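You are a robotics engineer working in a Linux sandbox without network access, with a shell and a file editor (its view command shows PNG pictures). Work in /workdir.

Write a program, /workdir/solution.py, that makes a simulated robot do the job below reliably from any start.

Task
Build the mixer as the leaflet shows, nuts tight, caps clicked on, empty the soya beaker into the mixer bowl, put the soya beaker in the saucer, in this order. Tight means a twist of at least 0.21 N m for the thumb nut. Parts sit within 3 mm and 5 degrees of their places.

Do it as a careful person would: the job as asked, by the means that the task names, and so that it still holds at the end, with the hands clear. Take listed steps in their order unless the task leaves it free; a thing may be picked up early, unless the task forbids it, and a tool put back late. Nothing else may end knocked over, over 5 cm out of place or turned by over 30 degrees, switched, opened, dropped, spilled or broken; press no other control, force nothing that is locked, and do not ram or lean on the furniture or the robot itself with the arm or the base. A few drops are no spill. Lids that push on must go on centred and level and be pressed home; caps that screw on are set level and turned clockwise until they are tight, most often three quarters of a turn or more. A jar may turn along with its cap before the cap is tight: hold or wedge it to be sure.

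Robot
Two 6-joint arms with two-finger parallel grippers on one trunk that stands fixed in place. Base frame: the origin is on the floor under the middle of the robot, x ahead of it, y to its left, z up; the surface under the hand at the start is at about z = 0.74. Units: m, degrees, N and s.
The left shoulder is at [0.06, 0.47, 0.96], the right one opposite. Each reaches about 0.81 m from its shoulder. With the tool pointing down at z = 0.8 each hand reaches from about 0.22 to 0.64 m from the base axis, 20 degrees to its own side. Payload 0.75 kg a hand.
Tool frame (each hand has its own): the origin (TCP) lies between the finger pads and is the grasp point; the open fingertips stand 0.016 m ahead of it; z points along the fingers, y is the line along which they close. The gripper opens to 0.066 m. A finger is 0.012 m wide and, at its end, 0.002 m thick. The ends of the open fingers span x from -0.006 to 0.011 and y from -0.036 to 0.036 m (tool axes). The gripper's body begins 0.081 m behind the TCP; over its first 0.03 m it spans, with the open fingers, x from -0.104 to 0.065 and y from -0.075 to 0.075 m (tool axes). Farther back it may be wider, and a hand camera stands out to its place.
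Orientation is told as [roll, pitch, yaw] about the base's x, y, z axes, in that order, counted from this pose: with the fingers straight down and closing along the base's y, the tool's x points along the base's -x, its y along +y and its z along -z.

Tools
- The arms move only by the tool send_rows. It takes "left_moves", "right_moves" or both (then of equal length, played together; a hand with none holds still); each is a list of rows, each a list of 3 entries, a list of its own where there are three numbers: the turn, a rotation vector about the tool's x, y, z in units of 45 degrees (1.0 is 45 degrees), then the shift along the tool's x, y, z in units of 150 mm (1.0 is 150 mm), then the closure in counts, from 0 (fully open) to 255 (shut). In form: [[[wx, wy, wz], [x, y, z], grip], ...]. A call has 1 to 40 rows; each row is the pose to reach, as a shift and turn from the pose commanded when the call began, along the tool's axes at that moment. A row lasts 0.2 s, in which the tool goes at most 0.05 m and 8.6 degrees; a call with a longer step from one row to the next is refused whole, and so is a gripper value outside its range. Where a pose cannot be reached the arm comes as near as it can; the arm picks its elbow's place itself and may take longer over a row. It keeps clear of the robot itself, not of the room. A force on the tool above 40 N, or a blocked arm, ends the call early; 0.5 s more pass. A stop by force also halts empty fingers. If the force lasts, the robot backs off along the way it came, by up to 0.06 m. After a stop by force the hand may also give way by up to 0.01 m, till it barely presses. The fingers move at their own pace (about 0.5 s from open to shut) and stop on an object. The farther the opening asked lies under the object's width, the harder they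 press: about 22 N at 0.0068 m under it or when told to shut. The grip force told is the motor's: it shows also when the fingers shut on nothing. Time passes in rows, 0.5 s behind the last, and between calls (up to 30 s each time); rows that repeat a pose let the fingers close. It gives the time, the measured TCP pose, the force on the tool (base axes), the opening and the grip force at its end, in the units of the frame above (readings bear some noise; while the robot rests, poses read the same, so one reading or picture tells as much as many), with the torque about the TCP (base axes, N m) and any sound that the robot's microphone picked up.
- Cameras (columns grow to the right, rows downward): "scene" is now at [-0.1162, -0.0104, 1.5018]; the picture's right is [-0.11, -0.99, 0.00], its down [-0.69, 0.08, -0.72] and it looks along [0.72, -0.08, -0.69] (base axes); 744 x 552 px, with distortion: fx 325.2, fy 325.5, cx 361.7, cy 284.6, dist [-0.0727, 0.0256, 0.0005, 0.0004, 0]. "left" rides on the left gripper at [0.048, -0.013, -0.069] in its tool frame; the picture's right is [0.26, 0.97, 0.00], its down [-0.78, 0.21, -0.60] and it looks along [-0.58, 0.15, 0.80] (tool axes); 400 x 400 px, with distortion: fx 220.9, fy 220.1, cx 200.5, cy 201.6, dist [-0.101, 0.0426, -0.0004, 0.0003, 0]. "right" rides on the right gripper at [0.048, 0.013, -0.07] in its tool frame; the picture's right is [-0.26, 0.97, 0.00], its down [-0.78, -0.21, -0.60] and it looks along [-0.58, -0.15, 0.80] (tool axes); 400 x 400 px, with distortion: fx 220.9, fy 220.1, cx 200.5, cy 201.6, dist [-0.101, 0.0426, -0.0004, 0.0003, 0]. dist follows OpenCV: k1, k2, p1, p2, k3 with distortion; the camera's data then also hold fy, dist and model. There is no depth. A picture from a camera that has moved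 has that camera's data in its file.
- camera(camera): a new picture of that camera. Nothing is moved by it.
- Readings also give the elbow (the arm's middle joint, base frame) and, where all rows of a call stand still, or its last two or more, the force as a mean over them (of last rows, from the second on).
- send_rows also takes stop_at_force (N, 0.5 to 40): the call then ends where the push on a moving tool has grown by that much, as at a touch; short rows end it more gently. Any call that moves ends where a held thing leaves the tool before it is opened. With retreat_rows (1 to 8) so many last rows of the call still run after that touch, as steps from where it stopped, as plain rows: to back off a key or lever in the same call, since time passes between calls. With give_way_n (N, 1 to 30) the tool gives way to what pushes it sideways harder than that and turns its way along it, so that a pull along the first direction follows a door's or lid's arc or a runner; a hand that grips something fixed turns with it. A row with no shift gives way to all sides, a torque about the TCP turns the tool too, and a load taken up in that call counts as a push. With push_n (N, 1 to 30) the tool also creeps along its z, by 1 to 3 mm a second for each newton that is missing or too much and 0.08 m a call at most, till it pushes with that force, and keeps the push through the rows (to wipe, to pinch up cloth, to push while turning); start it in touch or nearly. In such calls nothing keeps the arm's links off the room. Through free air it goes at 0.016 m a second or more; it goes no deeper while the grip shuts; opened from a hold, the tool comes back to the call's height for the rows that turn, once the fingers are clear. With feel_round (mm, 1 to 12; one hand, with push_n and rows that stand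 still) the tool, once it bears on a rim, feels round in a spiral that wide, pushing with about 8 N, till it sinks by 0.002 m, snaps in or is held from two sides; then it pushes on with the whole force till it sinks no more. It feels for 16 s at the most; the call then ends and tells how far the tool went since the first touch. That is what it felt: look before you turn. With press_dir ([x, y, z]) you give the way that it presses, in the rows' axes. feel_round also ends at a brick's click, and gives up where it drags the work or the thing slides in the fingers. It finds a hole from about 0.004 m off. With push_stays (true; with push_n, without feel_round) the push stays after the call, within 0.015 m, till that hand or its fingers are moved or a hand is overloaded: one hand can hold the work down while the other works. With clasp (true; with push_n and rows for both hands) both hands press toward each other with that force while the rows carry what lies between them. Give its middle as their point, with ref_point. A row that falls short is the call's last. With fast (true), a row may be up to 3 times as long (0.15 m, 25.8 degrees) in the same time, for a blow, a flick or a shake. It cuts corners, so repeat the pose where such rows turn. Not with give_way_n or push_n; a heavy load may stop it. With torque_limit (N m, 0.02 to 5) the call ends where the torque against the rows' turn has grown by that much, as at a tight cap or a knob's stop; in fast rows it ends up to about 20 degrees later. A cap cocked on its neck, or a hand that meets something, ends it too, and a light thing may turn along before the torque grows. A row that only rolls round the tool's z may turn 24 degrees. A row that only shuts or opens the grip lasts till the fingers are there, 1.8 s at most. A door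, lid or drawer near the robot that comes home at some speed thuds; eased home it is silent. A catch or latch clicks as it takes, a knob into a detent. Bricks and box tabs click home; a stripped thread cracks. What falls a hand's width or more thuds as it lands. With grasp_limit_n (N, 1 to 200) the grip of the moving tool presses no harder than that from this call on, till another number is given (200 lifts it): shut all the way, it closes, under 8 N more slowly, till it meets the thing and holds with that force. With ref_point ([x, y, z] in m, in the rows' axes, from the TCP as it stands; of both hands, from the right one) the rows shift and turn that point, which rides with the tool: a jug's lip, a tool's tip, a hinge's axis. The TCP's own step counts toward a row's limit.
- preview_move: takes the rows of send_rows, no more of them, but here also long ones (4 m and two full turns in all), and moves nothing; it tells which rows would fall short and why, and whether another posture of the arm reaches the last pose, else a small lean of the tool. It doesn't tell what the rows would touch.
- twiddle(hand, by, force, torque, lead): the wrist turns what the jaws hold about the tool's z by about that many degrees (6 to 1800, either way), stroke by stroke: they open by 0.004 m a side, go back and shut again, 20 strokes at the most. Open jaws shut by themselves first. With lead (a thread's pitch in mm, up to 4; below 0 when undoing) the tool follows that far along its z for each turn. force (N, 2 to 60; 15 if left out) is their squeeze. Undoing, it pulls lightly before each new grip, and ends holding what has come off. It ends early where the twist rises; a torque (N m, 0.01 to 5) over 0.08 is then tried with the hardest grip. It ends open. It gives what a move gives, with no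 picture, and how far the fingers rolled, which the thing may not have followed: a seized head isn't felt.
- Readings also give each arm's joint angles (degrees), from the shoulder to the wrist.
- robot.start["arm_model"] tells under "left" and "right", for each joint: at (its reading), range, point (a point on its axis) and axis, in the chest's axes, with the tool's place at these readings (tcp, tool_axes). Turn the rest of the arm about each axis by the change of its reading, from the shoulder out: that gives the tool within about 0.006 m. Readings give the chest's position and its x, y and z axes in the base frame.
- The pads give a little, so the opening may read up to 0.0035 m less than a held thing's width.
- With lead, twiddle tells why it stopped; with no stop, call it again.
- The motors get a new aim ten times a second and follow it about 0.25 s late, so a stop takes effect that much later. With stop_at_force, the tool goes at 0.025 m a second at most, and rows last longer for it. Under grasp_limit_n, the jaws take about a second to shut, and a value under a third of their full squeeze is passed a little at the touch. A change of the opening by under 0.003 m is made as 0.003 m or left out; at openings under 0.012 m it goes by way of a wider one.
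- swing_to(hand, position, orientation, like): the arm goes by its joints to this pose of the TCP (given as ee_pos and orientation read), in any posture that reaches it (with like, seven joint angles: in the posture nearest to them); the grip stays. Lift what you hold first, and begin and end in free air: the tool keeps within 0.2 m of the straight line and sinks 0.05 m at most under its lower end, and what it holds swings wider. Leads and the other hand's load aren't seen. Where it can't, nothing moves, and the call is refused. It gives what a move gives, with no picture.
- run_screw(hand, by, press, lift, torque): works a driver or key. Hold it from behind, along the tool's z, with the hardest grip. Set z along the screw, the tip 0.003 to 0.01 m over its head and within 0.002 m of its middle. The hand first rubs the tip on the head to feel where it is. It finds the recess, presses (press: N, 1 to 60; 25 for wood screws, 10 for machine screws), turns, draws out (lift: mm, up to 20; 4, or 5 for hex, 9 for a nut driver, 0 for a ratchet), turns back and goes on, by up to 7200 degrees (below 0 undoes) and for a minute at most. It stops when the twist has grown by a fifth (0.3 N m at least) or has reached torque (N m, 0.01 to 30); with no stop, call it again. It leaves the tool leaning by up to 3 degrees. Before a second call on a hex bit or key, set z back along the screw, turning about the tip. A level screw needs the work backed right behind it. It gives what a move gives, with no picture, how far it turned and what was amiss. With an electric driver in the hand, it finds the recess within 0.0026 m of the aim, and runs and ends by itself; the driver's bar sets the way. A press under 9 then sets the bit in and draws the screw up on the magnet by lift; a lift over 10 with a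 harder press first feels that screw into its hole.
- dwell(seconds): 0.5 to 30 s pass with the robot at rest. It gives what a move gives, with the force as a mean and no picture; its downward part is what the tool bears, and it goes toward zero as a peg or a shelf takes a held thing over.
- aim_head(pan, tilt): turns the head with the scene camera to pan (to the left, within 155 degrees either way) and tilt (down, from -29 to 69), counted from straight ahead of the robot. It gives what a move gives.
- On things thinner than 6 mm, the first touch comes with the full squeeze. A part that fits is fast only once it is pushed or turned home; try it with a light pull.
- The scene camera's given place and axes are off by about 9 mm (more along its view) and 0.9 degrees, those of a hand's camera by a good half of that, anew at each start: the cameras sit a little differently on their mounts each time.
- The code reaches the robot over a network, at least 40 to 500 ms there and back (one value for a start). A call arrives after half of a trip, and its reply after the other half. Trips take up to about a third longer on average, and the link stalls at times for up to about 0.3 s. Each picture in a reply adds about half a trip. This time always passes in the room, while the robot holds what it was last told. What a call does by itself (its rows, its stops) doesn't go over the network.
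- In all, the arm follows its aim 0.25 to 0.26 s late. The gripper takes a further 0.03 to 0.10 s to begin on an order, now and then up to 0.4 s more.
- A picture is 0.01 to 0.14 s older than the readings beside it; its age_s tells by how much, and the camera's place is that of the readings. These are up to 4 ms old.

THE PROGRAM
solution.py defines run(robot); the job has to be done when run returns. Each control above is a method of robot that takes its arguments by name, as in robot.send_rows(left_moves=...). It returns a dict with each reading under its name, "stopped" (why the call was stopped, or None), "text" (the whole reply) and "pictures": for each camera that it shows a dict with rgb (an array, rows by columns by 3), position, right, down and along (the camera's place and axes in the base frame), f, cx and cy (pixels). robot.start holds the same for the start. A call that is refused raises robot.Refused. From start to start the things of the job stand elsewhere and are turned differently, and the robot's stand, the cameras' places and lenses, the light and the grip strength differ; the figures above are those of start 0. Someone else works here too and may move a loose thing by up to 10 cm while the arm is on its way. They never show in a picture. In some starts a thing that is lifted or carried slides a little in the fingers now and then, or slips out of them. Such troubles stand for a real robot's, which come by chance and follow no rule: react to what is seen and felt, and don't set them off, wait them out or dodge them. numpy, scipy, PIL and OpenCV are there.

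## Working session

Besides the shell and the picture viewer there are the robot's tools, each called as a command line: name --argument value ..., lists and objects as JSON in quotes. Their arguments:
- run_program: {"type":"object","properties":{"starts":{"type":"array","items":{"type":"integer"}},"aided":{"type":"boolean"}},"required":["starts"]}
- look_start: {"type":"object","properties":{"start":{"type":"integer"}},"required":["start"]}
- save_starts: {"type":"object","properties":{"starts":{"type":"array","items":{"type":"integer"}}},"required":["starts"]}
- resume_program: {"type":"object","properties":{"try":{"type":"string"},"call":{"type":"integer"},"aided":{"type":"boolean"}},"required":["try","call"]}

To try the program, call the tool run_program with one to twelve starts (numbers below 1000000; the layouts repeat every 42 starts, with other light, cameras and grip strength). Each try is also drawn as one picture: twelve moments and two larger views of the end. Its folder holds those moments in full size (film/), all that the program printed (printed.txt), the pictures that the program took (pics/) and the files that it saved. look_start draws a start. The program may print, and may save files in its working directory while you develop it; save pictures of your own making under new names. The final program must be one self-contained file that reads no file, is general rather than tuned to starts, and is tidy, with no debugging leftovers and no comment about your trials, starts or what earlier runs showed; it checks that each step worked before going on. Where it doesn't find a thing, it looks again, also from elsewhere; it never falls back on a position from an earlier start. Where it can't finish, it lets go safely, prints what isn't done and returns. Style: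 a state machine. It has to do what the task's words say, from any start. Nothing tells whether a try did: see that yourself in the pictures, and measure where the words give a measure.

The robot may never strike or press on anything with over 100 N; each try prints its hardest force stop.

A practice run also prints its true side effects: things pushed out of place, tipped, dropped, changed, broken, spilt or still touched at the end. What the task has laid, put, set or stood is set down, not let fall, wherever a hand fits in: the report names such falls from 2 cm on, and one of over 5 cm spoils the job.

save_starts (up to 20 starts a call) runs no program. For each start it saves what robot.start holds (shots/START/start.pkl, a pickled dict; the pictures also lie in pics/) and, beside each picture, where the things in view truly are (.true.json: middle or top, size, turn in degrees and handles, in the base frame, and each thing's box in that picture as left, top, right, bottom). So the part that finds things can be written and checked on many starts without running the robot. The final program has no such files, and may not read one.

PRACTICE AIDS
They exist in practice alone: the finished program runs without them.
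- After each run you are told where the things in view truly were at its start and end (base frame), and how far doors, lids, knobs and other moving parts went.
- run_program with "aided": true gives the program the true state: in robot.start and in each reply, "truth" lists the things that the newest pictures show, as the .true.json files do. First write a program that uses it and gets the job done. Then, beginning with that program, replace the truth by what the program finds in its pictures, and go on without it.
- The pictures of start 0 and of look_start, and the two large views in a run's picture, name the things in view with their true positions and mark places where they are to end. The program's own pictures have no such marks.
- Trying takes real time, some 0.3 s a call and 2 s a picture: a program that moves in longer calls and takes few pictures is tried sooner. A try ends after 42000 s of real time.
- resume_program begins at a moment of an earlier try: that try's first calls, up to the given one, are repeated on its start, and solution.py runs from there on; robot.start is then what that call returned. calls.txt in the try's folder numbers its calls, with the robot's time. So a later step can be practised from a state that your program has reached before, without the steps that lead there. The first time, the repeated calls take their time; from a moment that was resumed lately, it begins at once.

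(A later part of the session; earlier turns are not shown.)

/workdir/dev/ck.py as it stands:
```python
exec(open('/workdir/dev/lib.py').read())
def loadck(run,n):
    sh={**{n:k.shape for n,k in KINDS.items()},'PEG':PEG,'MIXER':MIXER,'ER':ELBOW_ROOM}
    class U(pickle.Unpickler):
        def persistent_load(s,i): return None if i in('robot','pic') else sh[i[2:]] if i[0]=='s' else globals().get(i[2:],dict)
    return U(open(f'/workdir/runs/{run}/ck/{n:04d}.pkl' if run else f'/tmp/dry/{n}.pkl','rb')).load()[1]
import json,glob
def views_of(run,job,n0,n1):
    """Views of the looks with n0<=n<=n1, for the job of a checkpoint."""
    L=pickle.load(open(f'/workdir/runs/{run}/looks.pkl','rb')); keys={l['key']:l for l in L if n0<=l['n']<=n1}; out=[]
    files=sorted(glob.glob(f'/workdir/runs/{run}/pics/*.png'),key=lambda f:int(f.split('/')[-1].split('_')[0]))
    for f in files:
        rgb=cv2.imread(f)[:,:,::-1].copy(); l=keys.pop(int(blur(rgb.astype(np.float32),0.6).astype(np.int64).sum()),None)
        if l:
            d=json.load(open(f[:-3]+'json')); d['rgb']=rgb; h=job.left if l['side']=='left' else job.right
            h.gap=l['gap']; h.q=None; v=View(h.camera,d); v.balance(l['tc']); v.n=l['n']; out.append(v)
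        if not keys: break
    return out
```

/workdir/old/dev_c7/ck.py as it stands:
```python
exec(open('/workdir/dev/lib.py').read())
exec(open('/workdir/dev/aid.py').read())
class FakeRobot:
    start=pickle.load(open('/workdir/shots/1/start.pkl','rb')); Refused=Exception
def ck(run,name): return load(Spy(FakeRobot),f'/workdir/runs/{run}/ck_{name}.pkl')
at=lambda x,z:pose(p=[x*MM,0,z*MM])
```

View /workdir/v/a.png

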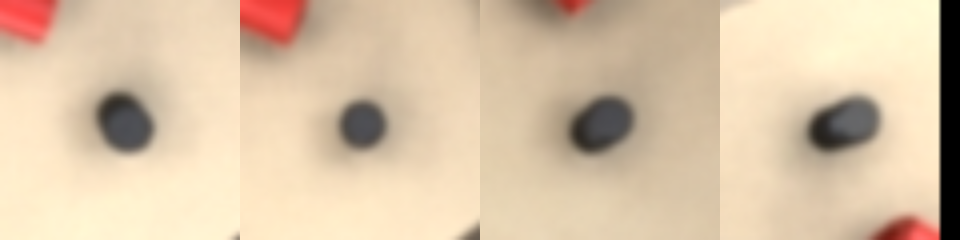

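```bash
cd /workdir && grep "find " runs/07[0-9]_start*/dev.log runs/08*_start*/dev.log | awk '$2<45' | cut -c6-90 | head -50; sed -n 73,88p src/g_sight.py; grep -n "likeness" src/*.py | cut -c1-200; sed -n 75,215p src/c_picture.py
```

```text
070_start58/dev.log:   39   find stand True 0.67 [503.8 -23.3 809.5]
070_start58/dev.log:   39   find crank True 0.66 [675.3 -57.1 757. ]
070_start73/dev.log:   39   find stand True 0.70 [563.5 -20.4 809.5]
070_start73/dev.log:   39   find beaker True 0.68 [313.3 205.3 782.6]
070_start73/dev.log:   39   find nut True 0.68 [ 298.2 -250.8  747. ]
071_start130/dev.log:   39   find stand True 0.70 [460.9 -42.1 809.6]
071_start130/dev.log:   39   find leaflet True 0.68 [ 752.9 -116.3  873.2]
071_start136/dev.log:   39   find beaker True 0.70 [351.6 175.8 782.8]
071_start136/dev.log:   39   find bush True 0.65 [ 375.9 -520.3  754.9]
071_start42/dev.log:   39   find stand True 0.69 [551.8 -23.8 809.4]
071_start44/dev.log:   39   find stand True 0.69 [565.9 -70.5 809.5]
071_start61/dev.log:   39   find stand True 0.68 [465.6 -89.5 809.5]
071_start63/dev.log:   39   find stand True 0.68 [572.4  -4.1 809.5]
071_start63/dev.log:   39   find leaflet True 0.69 [843.5 -84.6 873.1]
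071_start64/dev.log:   39   find stand True 0.68 [544.  -82.3 809.5]
071_start69/dev.log:   39   find stand True 0.66 [525.7  43.  809.5]
071_start69/dev.log:   39   find beaker True 0.69 [317.  243.9 782.4]
071_start69/dev.log:   39   find leaflet True 0.68 [783.1 -99.  873.1]
072_start130/dev.log:   39   find stand True 0.70 [460.5 -41.4 809.6]
072_start130/dev.log:   39   find leaflet True 0.68 [ 752.7 -116.1  873.1]
072_start61/dev.log:   39   find stand True 0.69 [466.1 -89.4 809.5]
072_start63/dev.log:   39   find stand True 0.68 [572.5  -4.1 809.5]
072_start64/dev.log:   39   find stand True 0.68 [543.8 -80.9 809.6]
072_start69/dev.log:   39   find stand True 0.69 [526.1  42.1 809.5]
072_start69/dev.log:   39   find beaker True 0.66 [317.8 243.1 782.4]
072_start69/dev.log:   39   find leaflet True 0.68 [ 782.9 -104.3  873.1]
079_start136/dev.log:   39   find beaker True 0.70 [351.1 176.3 782.9]
079_start136/dev.log:   39   find bush True 0.68 [ 375.8 -520.   754.9]
079_start42/dev.log:   39   find stand True 0.68 [552.9 -22.9 809.4]
079_start42/dev.log:   39   find beaker True 0.69 [392.6 167.8 782.8]
079_start43/dev.log:   39   find leaflet True 0.66 [758.2 -80.8 873.1]
079_start43/dev.log:   39   find sleeve True 0.69 [ 312.2 -294.6  795.5]
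079_start43/dev.log:   39   find crank True 0.69 [ 287.2 -554.7  756.9]
079_start44/dev.log:   39   find stand True 0.69 [565.6 -71.  809.5]
079_start49/dev.log:   39   find stand True 0.68 [463.9 -60.3 809.5]
079_start49/dev.log:   39   find beaker True 0.63 [297.4 169.9 782.7]
079_start49/dev.log:   39   find leaflet True 0.68 [750.1 -54.6 873. ]
079_start69/dev.log:   39   find stand True 0.67 [525.6  43.  809.5]
079_start69/dev.log:   39   find beaker True 0.68 [317.2 243.6 782.4]
079_start69/dev.log:   39   find leaflet True 0.67 [783.2 -98.9 873. ]
081_start171/dev.log:   39   find leaflet True 0.69 [762. -82. 873.]
081_start171/dev.log:   39   find crank True 0.67 [ 612.  -434.4  756.8]
081_start174/dev.log:   39   find stand True 0.66 [ 534.5 -122.2  809.6]
081_start176/dev.log:   39   find stand True 0.69 [453.4 -65.  808.9]
081_start179/dev.log:   39   find stand True 0.68 [557.2  -4.  809.5]
081_start179/dev.log:   39   find beaker True 0.63 [320.  170.9 782.8]
081_start180/dev.log:   39   find stand True 0.68 [ 486.3 -108.8  809.6]
083_start174/dev.log:   39   find stand True 0.64 [ 533.7 -123.7  809.5]
083_start181/dev.log:   39   find stand True 0.69 [527.7 -55.9 809.5]
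083_start182/dev.log:   39   find stand True 0.67 [534.9 -21.7 809.5]
    def table_colour(self, view):
        """The commonest colour in the work area, checked against earlier pictures."""
        pixels = view.grid[::3]
        pixels = pixels[in_work_area(view.on_plane(pixels, TABLE_Z)) & view.shows(pixels)]
        logs = np.log(view.rgb[pixels[:, 1], pixels[:, 0]] + 2)
        logs = logs[logs.mean(1) > np.log(35)]
        guess = np.median(self.table_colours or logs, axis=0)
        for _ in range(3):
            alike = logs[(np.abs(np.diff(logs - guess, axis=1)).max(1) < 0.09)]
            if len(alike) < 300:
                break
            guess = np.median(alike, axis=0)
        else:
            self.table_colours.append(guess)
        return np.exp((guess + np.median(self.table_colours or [guess], axis=0)) / 2)

src/c_picture.py:133:    share that has an edge near it, snugness the share that lies right on one, likeness that of the right colour."""
src/c_picture.py:142:        self.support = self.snugness = self.likeness = self.length = self.surprise = 0.0
src/c_picture.py:236:        self.likeness = share @ inner[rows, miss.argmin(1)]
src/g_sight.py:192:    miscoloured = thing.kind.topples and thing.kind.material not in PALE and fit.likeness < 0.12
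src/h_x_find.py:97:    return fit.support * (1 if kind.material in PALE else 0.5 + 0.5 * soft(fit.likeness, 0.1, 0.6))
            self.cache[material] = LOOKS[MATERIALS[material]](*self.tones).astype(np.float32)
        return self.cache[material]

    def busy(self):
        """Where there are sharp edges of any colour."""
        gx, gy = slopes(self.level)
        return soft(np.sqrt((gx * gx + gy * gy).mean(2)) / (0.012 + 0.03 * self.level.mean(2)), 0.5, 1.2)

    def edge_field(self, material, scale):
        """Per pixel: the material's step (two channels) and the edges' doubled direction (two)."""
        if "grain" not in self.cache:
            gx, gy = slopes(self.level)
            xx, xy, yy = ((a * b).mean(2) for a, b in ((gx, gx), (gx, gy), (gy, gy)))
            total = xx + yy + (0.012 + 0.03 * self.level.mean(2)) ** 2
            self.cache["grain"] = np.dstack([xx - yy, 2 * xy]) * ((self.covered == 0) / total)[..., None]
        if (material, scale) not in self.cache:
            step = np.dstack(list(slopes(self.looks(material)))) * (self.covered == 0)[..., None]
            field = np.dstack([-step * 2.5 * np.hypot(scale, 1.0), self.cache["grain"] * np.hypot(scale / 1.6, 1.0)])
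            self.cache[material, scale] = blur(field.astype(np.float32), scale)
        return self.cache[material, scale]


class Contour:
    """The visible edges of a shape at pose T in the camera's frame, as they fall in a picture."""

    def __init__(self, picture, shape, T, blockers=(), most=220):
        eye = inv(T)[:3, 3]
        rows = shape.outline(eye)
        points = apply(T, rows[:, :3])
        pixels = picture.project(points)
        run = picture.project(points + rows[:, 3:6] @ T[:3, :3].T * 1e-4) - pixels
        length = np.linalg.norm(run, axis=1) * rows[:, 9] / 1e-4
        length *= (points[:, 2] > 0.02) & picture.shows(pixels)
        spacing = max(1.3, length.sum() / (1.6 * most))
        pick = np.flatnonzero(np.diff(np.r_[0.5, 0.5 + np.cumsum(length) / spacing].astype(int)))
        if len(pick):
            beside = rows[pick, :3] + rows[pick, 6:9] * 0.6 * MM
            hidden = shape.hides(eye, beside + unit(eye - beside) * MM, 0.0)
            for other, at, margin in blockers:
                back = inv(at)
                lifted = points[pick] - unit(points[pick]) * (3 * margin + MM)
                hidden |= other.hides(back[:3, 3], apply(back, lifted), margin)
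            pick = pick[~hidden]
        rows, self.points, self.pixels = rows[pick], points[pick], pixels[pick]
        self.count = len(pick)
        self.weight = np.maximum(length[pick], spacing)
        self.material, self.crease, self.edge = rows[:, 10].astype(int), rows[:, 11] > 0, rows[:, 12]
        pull = np.stack([picture.project(self.points + d * 1e-5) - self.pixels for d in np.eye(3)], 2) / 1e-5
        self.normal = unit(run[pick][:, ::-1] * [1, -1])
        outward = np.einsum("nij,nj->ni", pull, rows[:, 6:9] @ T[:3, :3].T)
        self.normal *= np.sign((self.normal * outward).sum(1, keepdims=True))
        self.motion = np.concatenate([pull, cross((self.points - T[:3, 3])[:, None], pull)], 2)
        self.jacobian = np.einsum("ni,nij->nj", self.normal, self.motion)


class Fit:
    """A shape's pose in a picture, with the information on it. Of its outline's length in pixels, support is the
    share that has an edge near it, snugness the share that lies right on one, likeness that of the right colour."""
    REACH = np.arange(-7, 7.1, 0.5)
    SCALES = (1.0, 2.0, 4.0, 8.0)
    FEWEST = 10

    def __init__(self, picture, shape, prior, spread, blockers=(), seed=0):
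        self.picture, self.shape, self.blockers = picture, shape, blockers
        self.prior, self.stiffness = prior, np.linalg.inv(spread + 1e-12 * np.eye(6))
        self.pose, self.rng = prior, np.random.default_rng(seed)
        self.support = self.snugness = self.likeness = self.length = self.surprise = 0.0
        start = self.search(spread)
        if start is not None:
            self.refine(start)

    def contour(self, T, most=220):
        contour = Contour(self.picture, self.shape, T, self.blockers, most)
        return contour if contour.count >= self.FEWEST else None

    def search(self, spread):
        """A random search that narrows from the prior's spread down to about a pixel."""
        T, contour = self.prior, self.contour(self.prior, 90)
        if contour is None:
            return None
        moves = np.einsum("nia,nib->ab", contour.motion, contour.motion) / contour.count
        width = np.sqrt(np.trace(moves @ spread))
        size = np.sqrt(contour.pixels.var(0).sum())
        cloud, turn = spread * 1.7, 0
        while width > 1.0:
            scale = max(s for s in self.SCALES if s <= max(1.0, min(width / 2.5, size / 2.5)))
            count = int(np.clip(25 * (width / scale) ** 2, 350, 4000))
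            tries = self.rng.standard_normal((count, 6)) @ np.linalg.cholesky(cloud + 1e-14 * np.eye(6)).T
            tries[0] = 0
            off = tries + pose_gap(T, self.prior)
            cost = 0.5 * ((off @ self.stiffness) * off).sum(1)
            T = nudged(T, tries[np.argmax(30 * self.scores(contour, tries, scale) - cost)])
            width, turn = min(width * 0.6, 3 * scale), turn + 1
            cloud = np.linalg.inv(self.stiffness + 3 * moves / width ** 2)
            if turn % 2:
                contour, anchor = self.contour(T, 90), T
                if contour is None:
                    return None
            else:
                contour.pixels = contour.pixels + contour.motion @ pose_gap(T, anchor)
        return T

    def scores(self, contour, tries, scale):
        pixels = contour.pixels + (tries @ contour.motion.reshape(-1, 6).T).reshape(len(tries), -1, 2)
        nx, ny = contour.normal.T
        share = np.where(contour.crease, 0.0, 0.65)
        taste = np.column_stack([share * nx, share * ny, 0.5 * (nx * nx - ny * ny), nx * ny])
        answer = np.zeros(pixels.shape[:2])
        for material in np.unique(contour.material):
            these = contour.material == material
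            field = sample(self.picture.edge_field(material, scale), pixels[:, these])
            answer[:, these] = np.einsum("tnc,nc->tn", field, taste[these])
        answer = np.where(self.picture.shows(pixels, 1), np.clip(answer, -0.2, 1.0), 0.15)
        return answer @ contour.weight / contour.weight.sum()

    def profiles(self, contour):
        """Along each normal: the strength of an edge, and the material's look inside and outside it."""
        pixels = contour.pixels[:, None] + contour.normal[:, None] * self.REACH[:, None]
        colour = sample(self.picture.level, pixels)
        change = np.sqrt(((colour[:, 4:-2] - colour[:, 2:-4]) ** 2).mean(2))
        strength = change / (0.012 + 0.03 * colour[:, 3:-3].mean(2))
        look = np.zeros(pixels.shape[:2])
        for material in np.unique(contour.material):
            these = contour.material == material
            look[these] = sample(self.picture.looks(material), pixels[these])
        inner, outer = look[:, :-6], look[:, 6:]
        gate = np.where(contour.crease[:, None], 0.5, 0.25 + 0.75 * np.clip(inner - outer, 0, 1))
        shape = change * np.sqrt(gate)
        peak = (shape[:, 1:-1] >= shape[:, :-2]) & (shape[:, 1:-1] > shape[:, 2:])
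        bend = np.minimum(shape[:, 2:] + shape[:, :-2] - 2 * shape[:, 1:-1], -1e-9)
        place = self.REACH[4:-4] + np.clip(0.25 * (shape[:, :-2] - shape[:, 2:]) / bend, -0.25, 0.25)
        trust = (soft(strength, 0.5, 2.0) * (0.6 + 0.4 * soft(strength, 2.0, 10.0)))[:, 1:-1] * peak
        return place, trust, gate[:, 1:-1], inner[:, 1:-1]

    def refine(self, T):
        for windows in ((2.0, 1.4, 1.0), (1.0, 0.7, 0.7)):
            contour = self.contour(T)
            if contour is None:
                return
            place, trust, gate, inner = self.profiles(contour)
```

```bash
cd /workdir && ls src && wc -l src/* && cat t65.py && cat src/c_picture.py
```

```text
a_geom.py
b_shape.py
c_picture.py
d_parts.py
e_estimator.py
f_arm.py
g_sight.py
h_world.py
h_x_find.py
i_hand.py
j_carry.py
k_seat.py
l_walk.py
m_pour.py
z_job.py
   117 src/a_geom.py
   176 src/b_shape.py
   238 src/c_picture.py
   192 src/d_parts.py
    86 src/e_estimator.py
   309 src/f_arm.py
   207 src/g_sight.py
   108 src/h_world.py
   220 src/h_x_find.py
   264 src/i_hand.py
   290 src/j_carry.py
   337 src/k_seat.py
   184 src/l_walk.py
    98 src/m_pour.py
   503 src/z_job.py
  3329 total
exec(open('/workdir/dev/ck.py').read())
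r='086_start200'; n=sorted(int(f[:4]) for f in os.listdir(f'runs/{r}/ck'))[0]; j=loadck(r,n); V=views_of(r,j,0,n)
measure_table(j.world,V)
for t in j.world.all('sleeve'): print(find(t,V))
t=j.world['shaft cap']; print([np.round(h*1e3).tolist() for h in hints(t,V,20)]); print(find(t,V,most=20),t.middle*1e3)
print([ (x.name,x.known) for x in j.world.things])
xy=np.array([.400,-.244]); t.reset(t.estimator,at_rest(t,np.eye(3),xy),np.zeros((6,6))); S=best_views(t,V)[:4]; print([v.n for v in S]); reach=3+.2*t.shape.radius/MM
ims=[]
for v in S:
    fit,T=trial_fit(v,t,at_rest(t,np.eye(3),xy),variances([reach,reach,.2],[.05,.05,.05])); print(v.n,'%.2f %.2f len %.0f'%(fit.support,fit.likeness,fit.length),T[:3,3]*1e3,'borne %.2f'%borne_out(t,T,S)[0])
    u=v.pixels_of(apply(T,t.shape.centre)[None])[0][0].astype(int); im=cv2.copyMakeBorder(np.clip(v.level*[200,180,150]*.9,0,255).astype(np.uint8)[:,:,::-1].copy(),30,30,30,30,0)[u[1]:u[1]+60,u[0]:u[0]+60]; ims.append(cv2.resize(im,None,fx=4,fy=4))
cv2.imwrite('v/a.png',np.hstack(ims))
_o=observe
def observe(v,t,*a): r=_o(v,t,*a); print('observe',v.n,r); return r
_b=borne_out
def borne_out(t,T,S): r=_b(t,T,S); print('  %.2f'%r[0],np.round(r[1][:3,3]*1e3),np.round(r[1][2,2])); return r
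find(t,V,most=5)
# ---------------------------------------------------------------------------
# Pictures: colours, edges, and fitting a shape to them
# ---------------------------------------------------------------------------

def soft(x, low, high):
    return np.clip((x - low) / (high - low), 0, 1)


# How much a pixel looks like a material, from its redness, yellowness and lightness
# (logarithms, counted from the colour of the table).
LOOKS = {
    "green": lambda red, yellow, light: soft(red, -0.15, -0.55),
    "black": lambda red, yellow, light: soft(light, -0.5, -1.1) * soft(np.abs(red + 0.15), 0.45, 0.25),
    "brass": lambda red, yellow, light: soft(yellow, 0.2, 0.6) * soft(red, 0.55, 0.35),
    "red": lambda red, yellow, light: soft(red, 0.4, 0.9) * soft(yellow, 0.5, 0.2),
    "orange": lambda red, yellow, light: soft(red, 0.25, 0.6) * soft(yellow, 0.2, 0.6),
    "blue": lambda red, yellow, light: soft(yellow, -0.4, -0.8),
    "wood": lambda red, yellow, light: soft(red, 0.08, 0.3),
    "white": lambda red, yellow, light: soft(yellow, -0.05, -0.2) * soft(light, -0.7, -0.3) * soft(red, -0.4, -0.25),
    "steel": lambda red, yellow, light: soft(yellow, -0.05, -0.25) * soft(light, -1.2, -0.7) * soft(red, -0.4, -0.25),
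}
MATERIALS = list(LOOKS)


def blur(image, sigma):
    return cv2.GaussianBlur(image, (0, 0), sigma)


def slopes(image):
    return (cv2.Sobel(image, cv2.CV_32F, dx, 1 - dx, scale=0.125) for dx in (1, 0))


def sample(image, pixels):
    pixels = pixels.astype(np.float32)
    return cv2.remap(image, pixels[..., 0], pixels[..., 1], cv2.INTER_LINEAR, borderMode=cv2.BORDER_REPLICATE)


class Picture:
    def __init__(self, data):
        self.rgb = blur(data["rgb"].astype(np.float32), 0.6)
        self.height, self.width = self.rgb.shape[:2]
        self.focal = np.array([data["f"], data.get("fy", data["f"])])
        self.middle = np.array([data["cx"], data["cy"]])
        self.dist = np.array(data.get("dist", np.zeros(5)), float)
        axes = np.column_stack([data["right"], data["down"], data["along"]])
        self.given_pose = pose(Rotation.from_matrix(axes).as_matrix(), data["position"])
        self.covered = np.zeros((self.height, self.width), np.uint8)
        self.cache = {}

    def balance(self, table_colour):
        """Tells colours relative to the table's, which cancels the light and the colour cast."""
        self.level = self.rgb / table_colour.astype(np.float32)
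        r, g, b = cv2.split(np.log(self.level + 0.04))
        self.tones = r - g, g - b, (r + g + b) / 3

    def project(self, points):
        xy = points[..., :2] / np.maximum(points[..., 2:], 1e-3)
        r2 = np.minimum((xy * xy).sum(-1, keepdims=True), 3.0)
        k1, k2, p1, p2, k3 = self.dist
        gain = 1 + r2 * (k1 + r2 * (k2 + r2 * k3)) + 2 * np.clip(xy, -2, 2) @ [[p2], [p1]]
        return (xy * gain + r2 * [p2, p1]) * self.focal + self.middle

    def rays(self, pixels):
        K = np.array([[self.focal[0], 0, self.middle[0]], [0, self.focal[1], self.middle[1]], [0, 0, 1]])
        xy = cv2.undistortPoints(np.asarray(pixels, float).reshape(-1, 1, 2), K, self.dist)[:, 0]
        return np.column_stack([xy, np.ones(len(xy))])

    def shows(self, pixels, border=3):
        u, v = pixels[..., 0], pixels[..., 1]
        inside = (u > border) & (u < self.width - border) & (v > border) & (v < self.height - border)
        return inside & (self.covered[np.where(inside, v, 0).astype(int), np.where(inside, u, 0).astype(int)] == 0)

    def looks(self, material):
        if material not in self.cache:
            self.cache[material] = LOOKS[MATERIALS[material]](*self.tones).astype(np.float32)
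        return self.cache[material]

    def busy(self):
        """Where there are sharp edges of any colour."""
        gx, gy = slopes(self.level)
        return soft(np.sqrt((gx * gx + gy * gy).mean(2)) / (0.012 + 0.03 * self.level.mean(2)), 0.5, 1.2)

    def edge_field(self, material, scale):
        """Per pixel: the material's step (two channels) and the edges' doubled direction (two)."""
        if "grain" not in self.cache:
            gx, gy = slopes(self.level)
            xx, xy, yy = ((a * b).mean(2) for a, b in ((gx, gx), (gx, gy), (gy, gy)))
            total = xx + yy + (0.012 + 0.03 * self.level.mean(2)) ** 2
            self.cache["grain"] = np.dstack([xx - yy, 2 * xy]) * ((self.covered == 0) / total)[..., None]
        if (material, scale) not in self.cache:
            step = np.dstack(list(slopes(self.looks(material)))) * (self.covered == 0)[..., None]
            field = np.dstack([-step * 2.5 * np.hypot(scale, 1.0), self.cache["grain"] * np.hypot(scale / 1.6, 1.0)])
            self.cache[material, scale] = blur(field.astype(np.float32), scale)
        return self.cache[material, scale]


class Contour:
    """The visible edges of a shape at pose T in the camera's frame, as they fall in a picture."""

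    def __init__(self, picture, shape, T, blockers=(), most=220):
        eye = inv(T)[:3, 3]
        rows = shape.outline(eye)
        points = apply(T, rows[:, :3])
        pixels = picture.project(points)
        run = picture.project(points + rows[:, 3:6] @ T[:3, :3].T * 1e-4) - pixels
        length = np.linalg.norm(run, axis=1) * rows[:, 9] / 1e-4
        length *= (points[:, 2] > 0.02) & picture.shows(pixels)
        spacing = max(1.3, length.sum() / (1.6 * most))
        pick = np.flatnonzero(np.diff(np.r_[0.5, 0.5 + np.cumsum(length) / spacing].astype(int)))
        if len(pick):
            beside = rows[pick, :3] + rows[pick, 6:9] * 0.6 * MM
            hidden = shape.hides(eye, beside + unit(eye - beside) * MM, 0.0)
            for other, at, margin in blockers:
                back = inv(at)
                lifted = points[pick] - unit(points[pick]) * (3 * margin + MM)
                hidden |= other.hides(back[:3, 3], apply(back, lifted), margin)
            pick = pick[~hidden]
        rows, self.points, self.pixels = rows[pick], points[pick], pixels[pick]
        self.count = len(pick)
        self.weight = np.maximum(length[pick], spacing)
        self.material, self.crease, self.edge = rows[:, 10].astype(int), rows[:, 11] > 0, rows[:, 12]
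        pull = np.stack([picture.project(self.points + d * 1e-5) - self.pixels for d in np.eye(3)], 2) / 1e-5
        self.normal = unit(run[pick][:, ::-1] * [1, -1])
        outward = np.einsum("nij,nj->ni", pull, rows[:, 6:9] @ T[:3, :3].T)
        self.normal *= np.sign((self.normal * outward).sum(1, keepdims=True))
        self.motion = np.concatenate([pull, cross((self.points - T[:3, 3])[:, None], pull)], 2)
        self.jacobian = np.einsum("ni,nij->nj", self.normal, self.motion)


class Fit:
    """A shape's pose in a picture, with the information on it. Of its outline's length in pixels, support is the
    share that has an edge near it, snugness the share that lies right on one, likeness that of the right colour."""
    REACH = np.arange(-7, 7.1, 0.5)
    SCALES = (1.0, 2.0, 4.0, 8.0)
    FEWEST = 10

    def __init__(self, picture, shape, prior, spread, blockers=(), seed=0):
        self.picture, self.shape, self.blockers = picture, shape, blockers
        self.prior, self.stiffness = prior, np.linalg.inv(spread + 1e-12 * np.eye(6))
        self.pose, self.rng = prior, np.random.default_rng(seed)
        self.support = self.snugness = self.likeness = self.length = self.surprise = 0.0
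        start = self.search(spread)
        if start is not None:
            self.refine(start)

    def contour(self, T, most=220):
        contour = Contour(self.picture, self.shape, T, self.blockers, most)
        return contour if contour.count >= self.FEWEST else None

    def search(self, spread):
        """A random search that narrows from the prior's spread down to about a pixel."""
        T, contour = self.prior, self.contour(self.prior, 90)
        if contour is None:
            return None
        moves = np.einsum("nia,nib->ab", contour.motion, contour.motion) / contour.count
        width = np.sqrt(np.trace(moves @ spread))
        size = np.sqrt(contour.pixels.var(0).sum())
        cloud, turn = spread * 1.7, 0
        while width > 1.0:
            scale = max(s for s in self.SCALES if s <= max(1.0, min(width / 2.5, size / 2.5)))
            count = int(np.clip(25 * (width / scale) ** 2, 350, 4000))
            tries = self.rng.standard_normal((count, 6)) @ np.linalg.cholesky(cloud + 1e-14 * np.eye(6)).T
            tries[0] = 0
            off = tries + pose_gap(T, self.prior)
            cost = 0.5 * ((off @ self.stiffness) * off).sum(1)
            T = nudged(T, tries[np.argmax(30 * self.scores(contour, tries, scale) - cost)])
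            width, turn = min(width * 0.6, 3 * scale), turn + 1
            cloud = np.linalg.inv(self.stiffness + 3 * moves / width ** 2)
            if turn % 2:
                contour, anchor = self.contour(T, 90), T
                if contour is None:
                    return None
            else:
                contour.pixels = contour.pixels + contour.motion @ pose_gap(T, anchor)
        return T

    def scores(self, contour, tries, scale):
        pixels = contour.pixels + (tries @ contour.motion.reshape(-1, 6).T).reshape(len(tries), -1, 2)
        nx, ny = contour.normal.T
        share = np.where(contour.crease, 0.0, 0.65)
        taste = np.column_stack([share * nx, share * ny, 0.5 * (nx * nx - ny * ny), nx * ny])
        answer = np.zeros(pixels.shape[:2])
        for material in np.unique(contour.material):
            these = contour.material == material
            field = sample(self.picture.edge_field(material, scale), pixels[:, these])
            answer[:, these] = np.einsum("tnc,nc->tn", field, taste[these])
        answer = np.where(self.picture.shows(pixels, 1), np.clip(answer, -0.2, 1.0), 0.15)
        return answer @ contour.weight / contour.weight.sum()

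    def profiles(self, contour):
        """Along each normal: the strength of an edge, and the material's look inside and outside it."""
        pixels = contour.pixels[:, None] + contour.normal[:, None] * self.REACH[:, None]
        colour = sample(self.picture.level, pixels)
        change = np.sqrt(((colour[:, 4:-2] - colour[:, 2:-4]) ** 2).mean(2))
        strength = change / (0.012 + 0.03 * colour[:, 3:-3].mean(2))
        look = np.zeros(pixels.shape[:2])
        for material in np.unique(contour.material):
            these = contour.material == material
            look[these] = sample(self.picture.looks(material), pixels[these])
        inner, outer = look[:, :-6], look[:, 6:]
        gate = np.where(contour.crease[:, None], 0.5, 0.25 + 0.75 * np.clip(inner - outer, 0, 1))
        shape = change * np.sqrt(gate)
        peak = (shape[:, 1:-1] >= shape[:, :-2]) & (shape[:, 1:-1] > shape[:, 2:])
        bend = np.minimum(shape[:, 2:] + shape[:, :-2] - 2 * shape[:, 1:-1], -1e-9)
        place = self.REACH[4:-4] + np.clip(0.25 * (shape[:, :-2] - shape[:, 2:]) / bend, -0.25, 0.25)
        trust = (soft(strength, 0.5, 2.0) * (0.6 + 0.4 * soft(strength, 2.0, 10.0)))[:, 1:-1] * peak
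        return place, trust, gate[:, 1:-1], inner[:, 1:-1]

    def refine(self, T):
        for windows in ((2.0, 1.4, 1.0), (1.0, 0.7, 0.7)):
            contour = self.contour(T)
            if contour is None:
                return
            place, trust, gate, inner = self.profiles(contour)
            J, rows = contour.jacobian, np.arange(contour.count)
            apart = np.linalg.norm(contour.pixels[:, None] - contour.pixels, axis=2)
            model_error = 0.12 * MM * self.picture.focal[0] / contour.points[:, 2].mean()
            shared = (0.2 ** 2 * (1 + contour.normal @ contour.normal.T) + (0.25 ** 2 + model_error ** 2) *
                      (contour.edge[:, None] == contour.edge) * np.exp(-apart / 25))
            step, off = np.zeros(6), pose_gap(T, self.prior)
            for window in windows:
                miss = place - (J @ step)[:, None]
                vote = trust * gate / (1 + (miss / (1.5 * window)) ** 2) ** 2
                best = vote.argmax(1)
                found, weight = place[rows, best], vote[rows, best]
                solved = np.linalg.solve(shared + np.diag((0.5 * window) ** 2 / (weight + 1e-6)), J)
                self.information, pull = J.T @ solved, solved.T @ found
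                step = np.linalg.solve(self.information + self.stiffness, pull - self.stiffness @ off)
            T = nudged(T, step)
        self.pose, self.pull = T, pull - self.information @ step
        miss = np.abs(place - (J @ step)[:, None])
        share = contour.weight / contour.weight.sum()
        self.support = share @ (soft(trust, 0.1, 0.5) * soft(miss, 1.6, 0.8)).max(1)
        self.snugness = share @ (soft(trust, 0.1, 0.5) * soft(miss, 1.0, 0.1)).max(1)
        self.likeness = share @ inner[rows, miss.argmin(1)]
        self.length = contour.weight.sum()
        self.surprise = float(np.sqrt((off + step) @ self.stiffness @ (off + step)))
```

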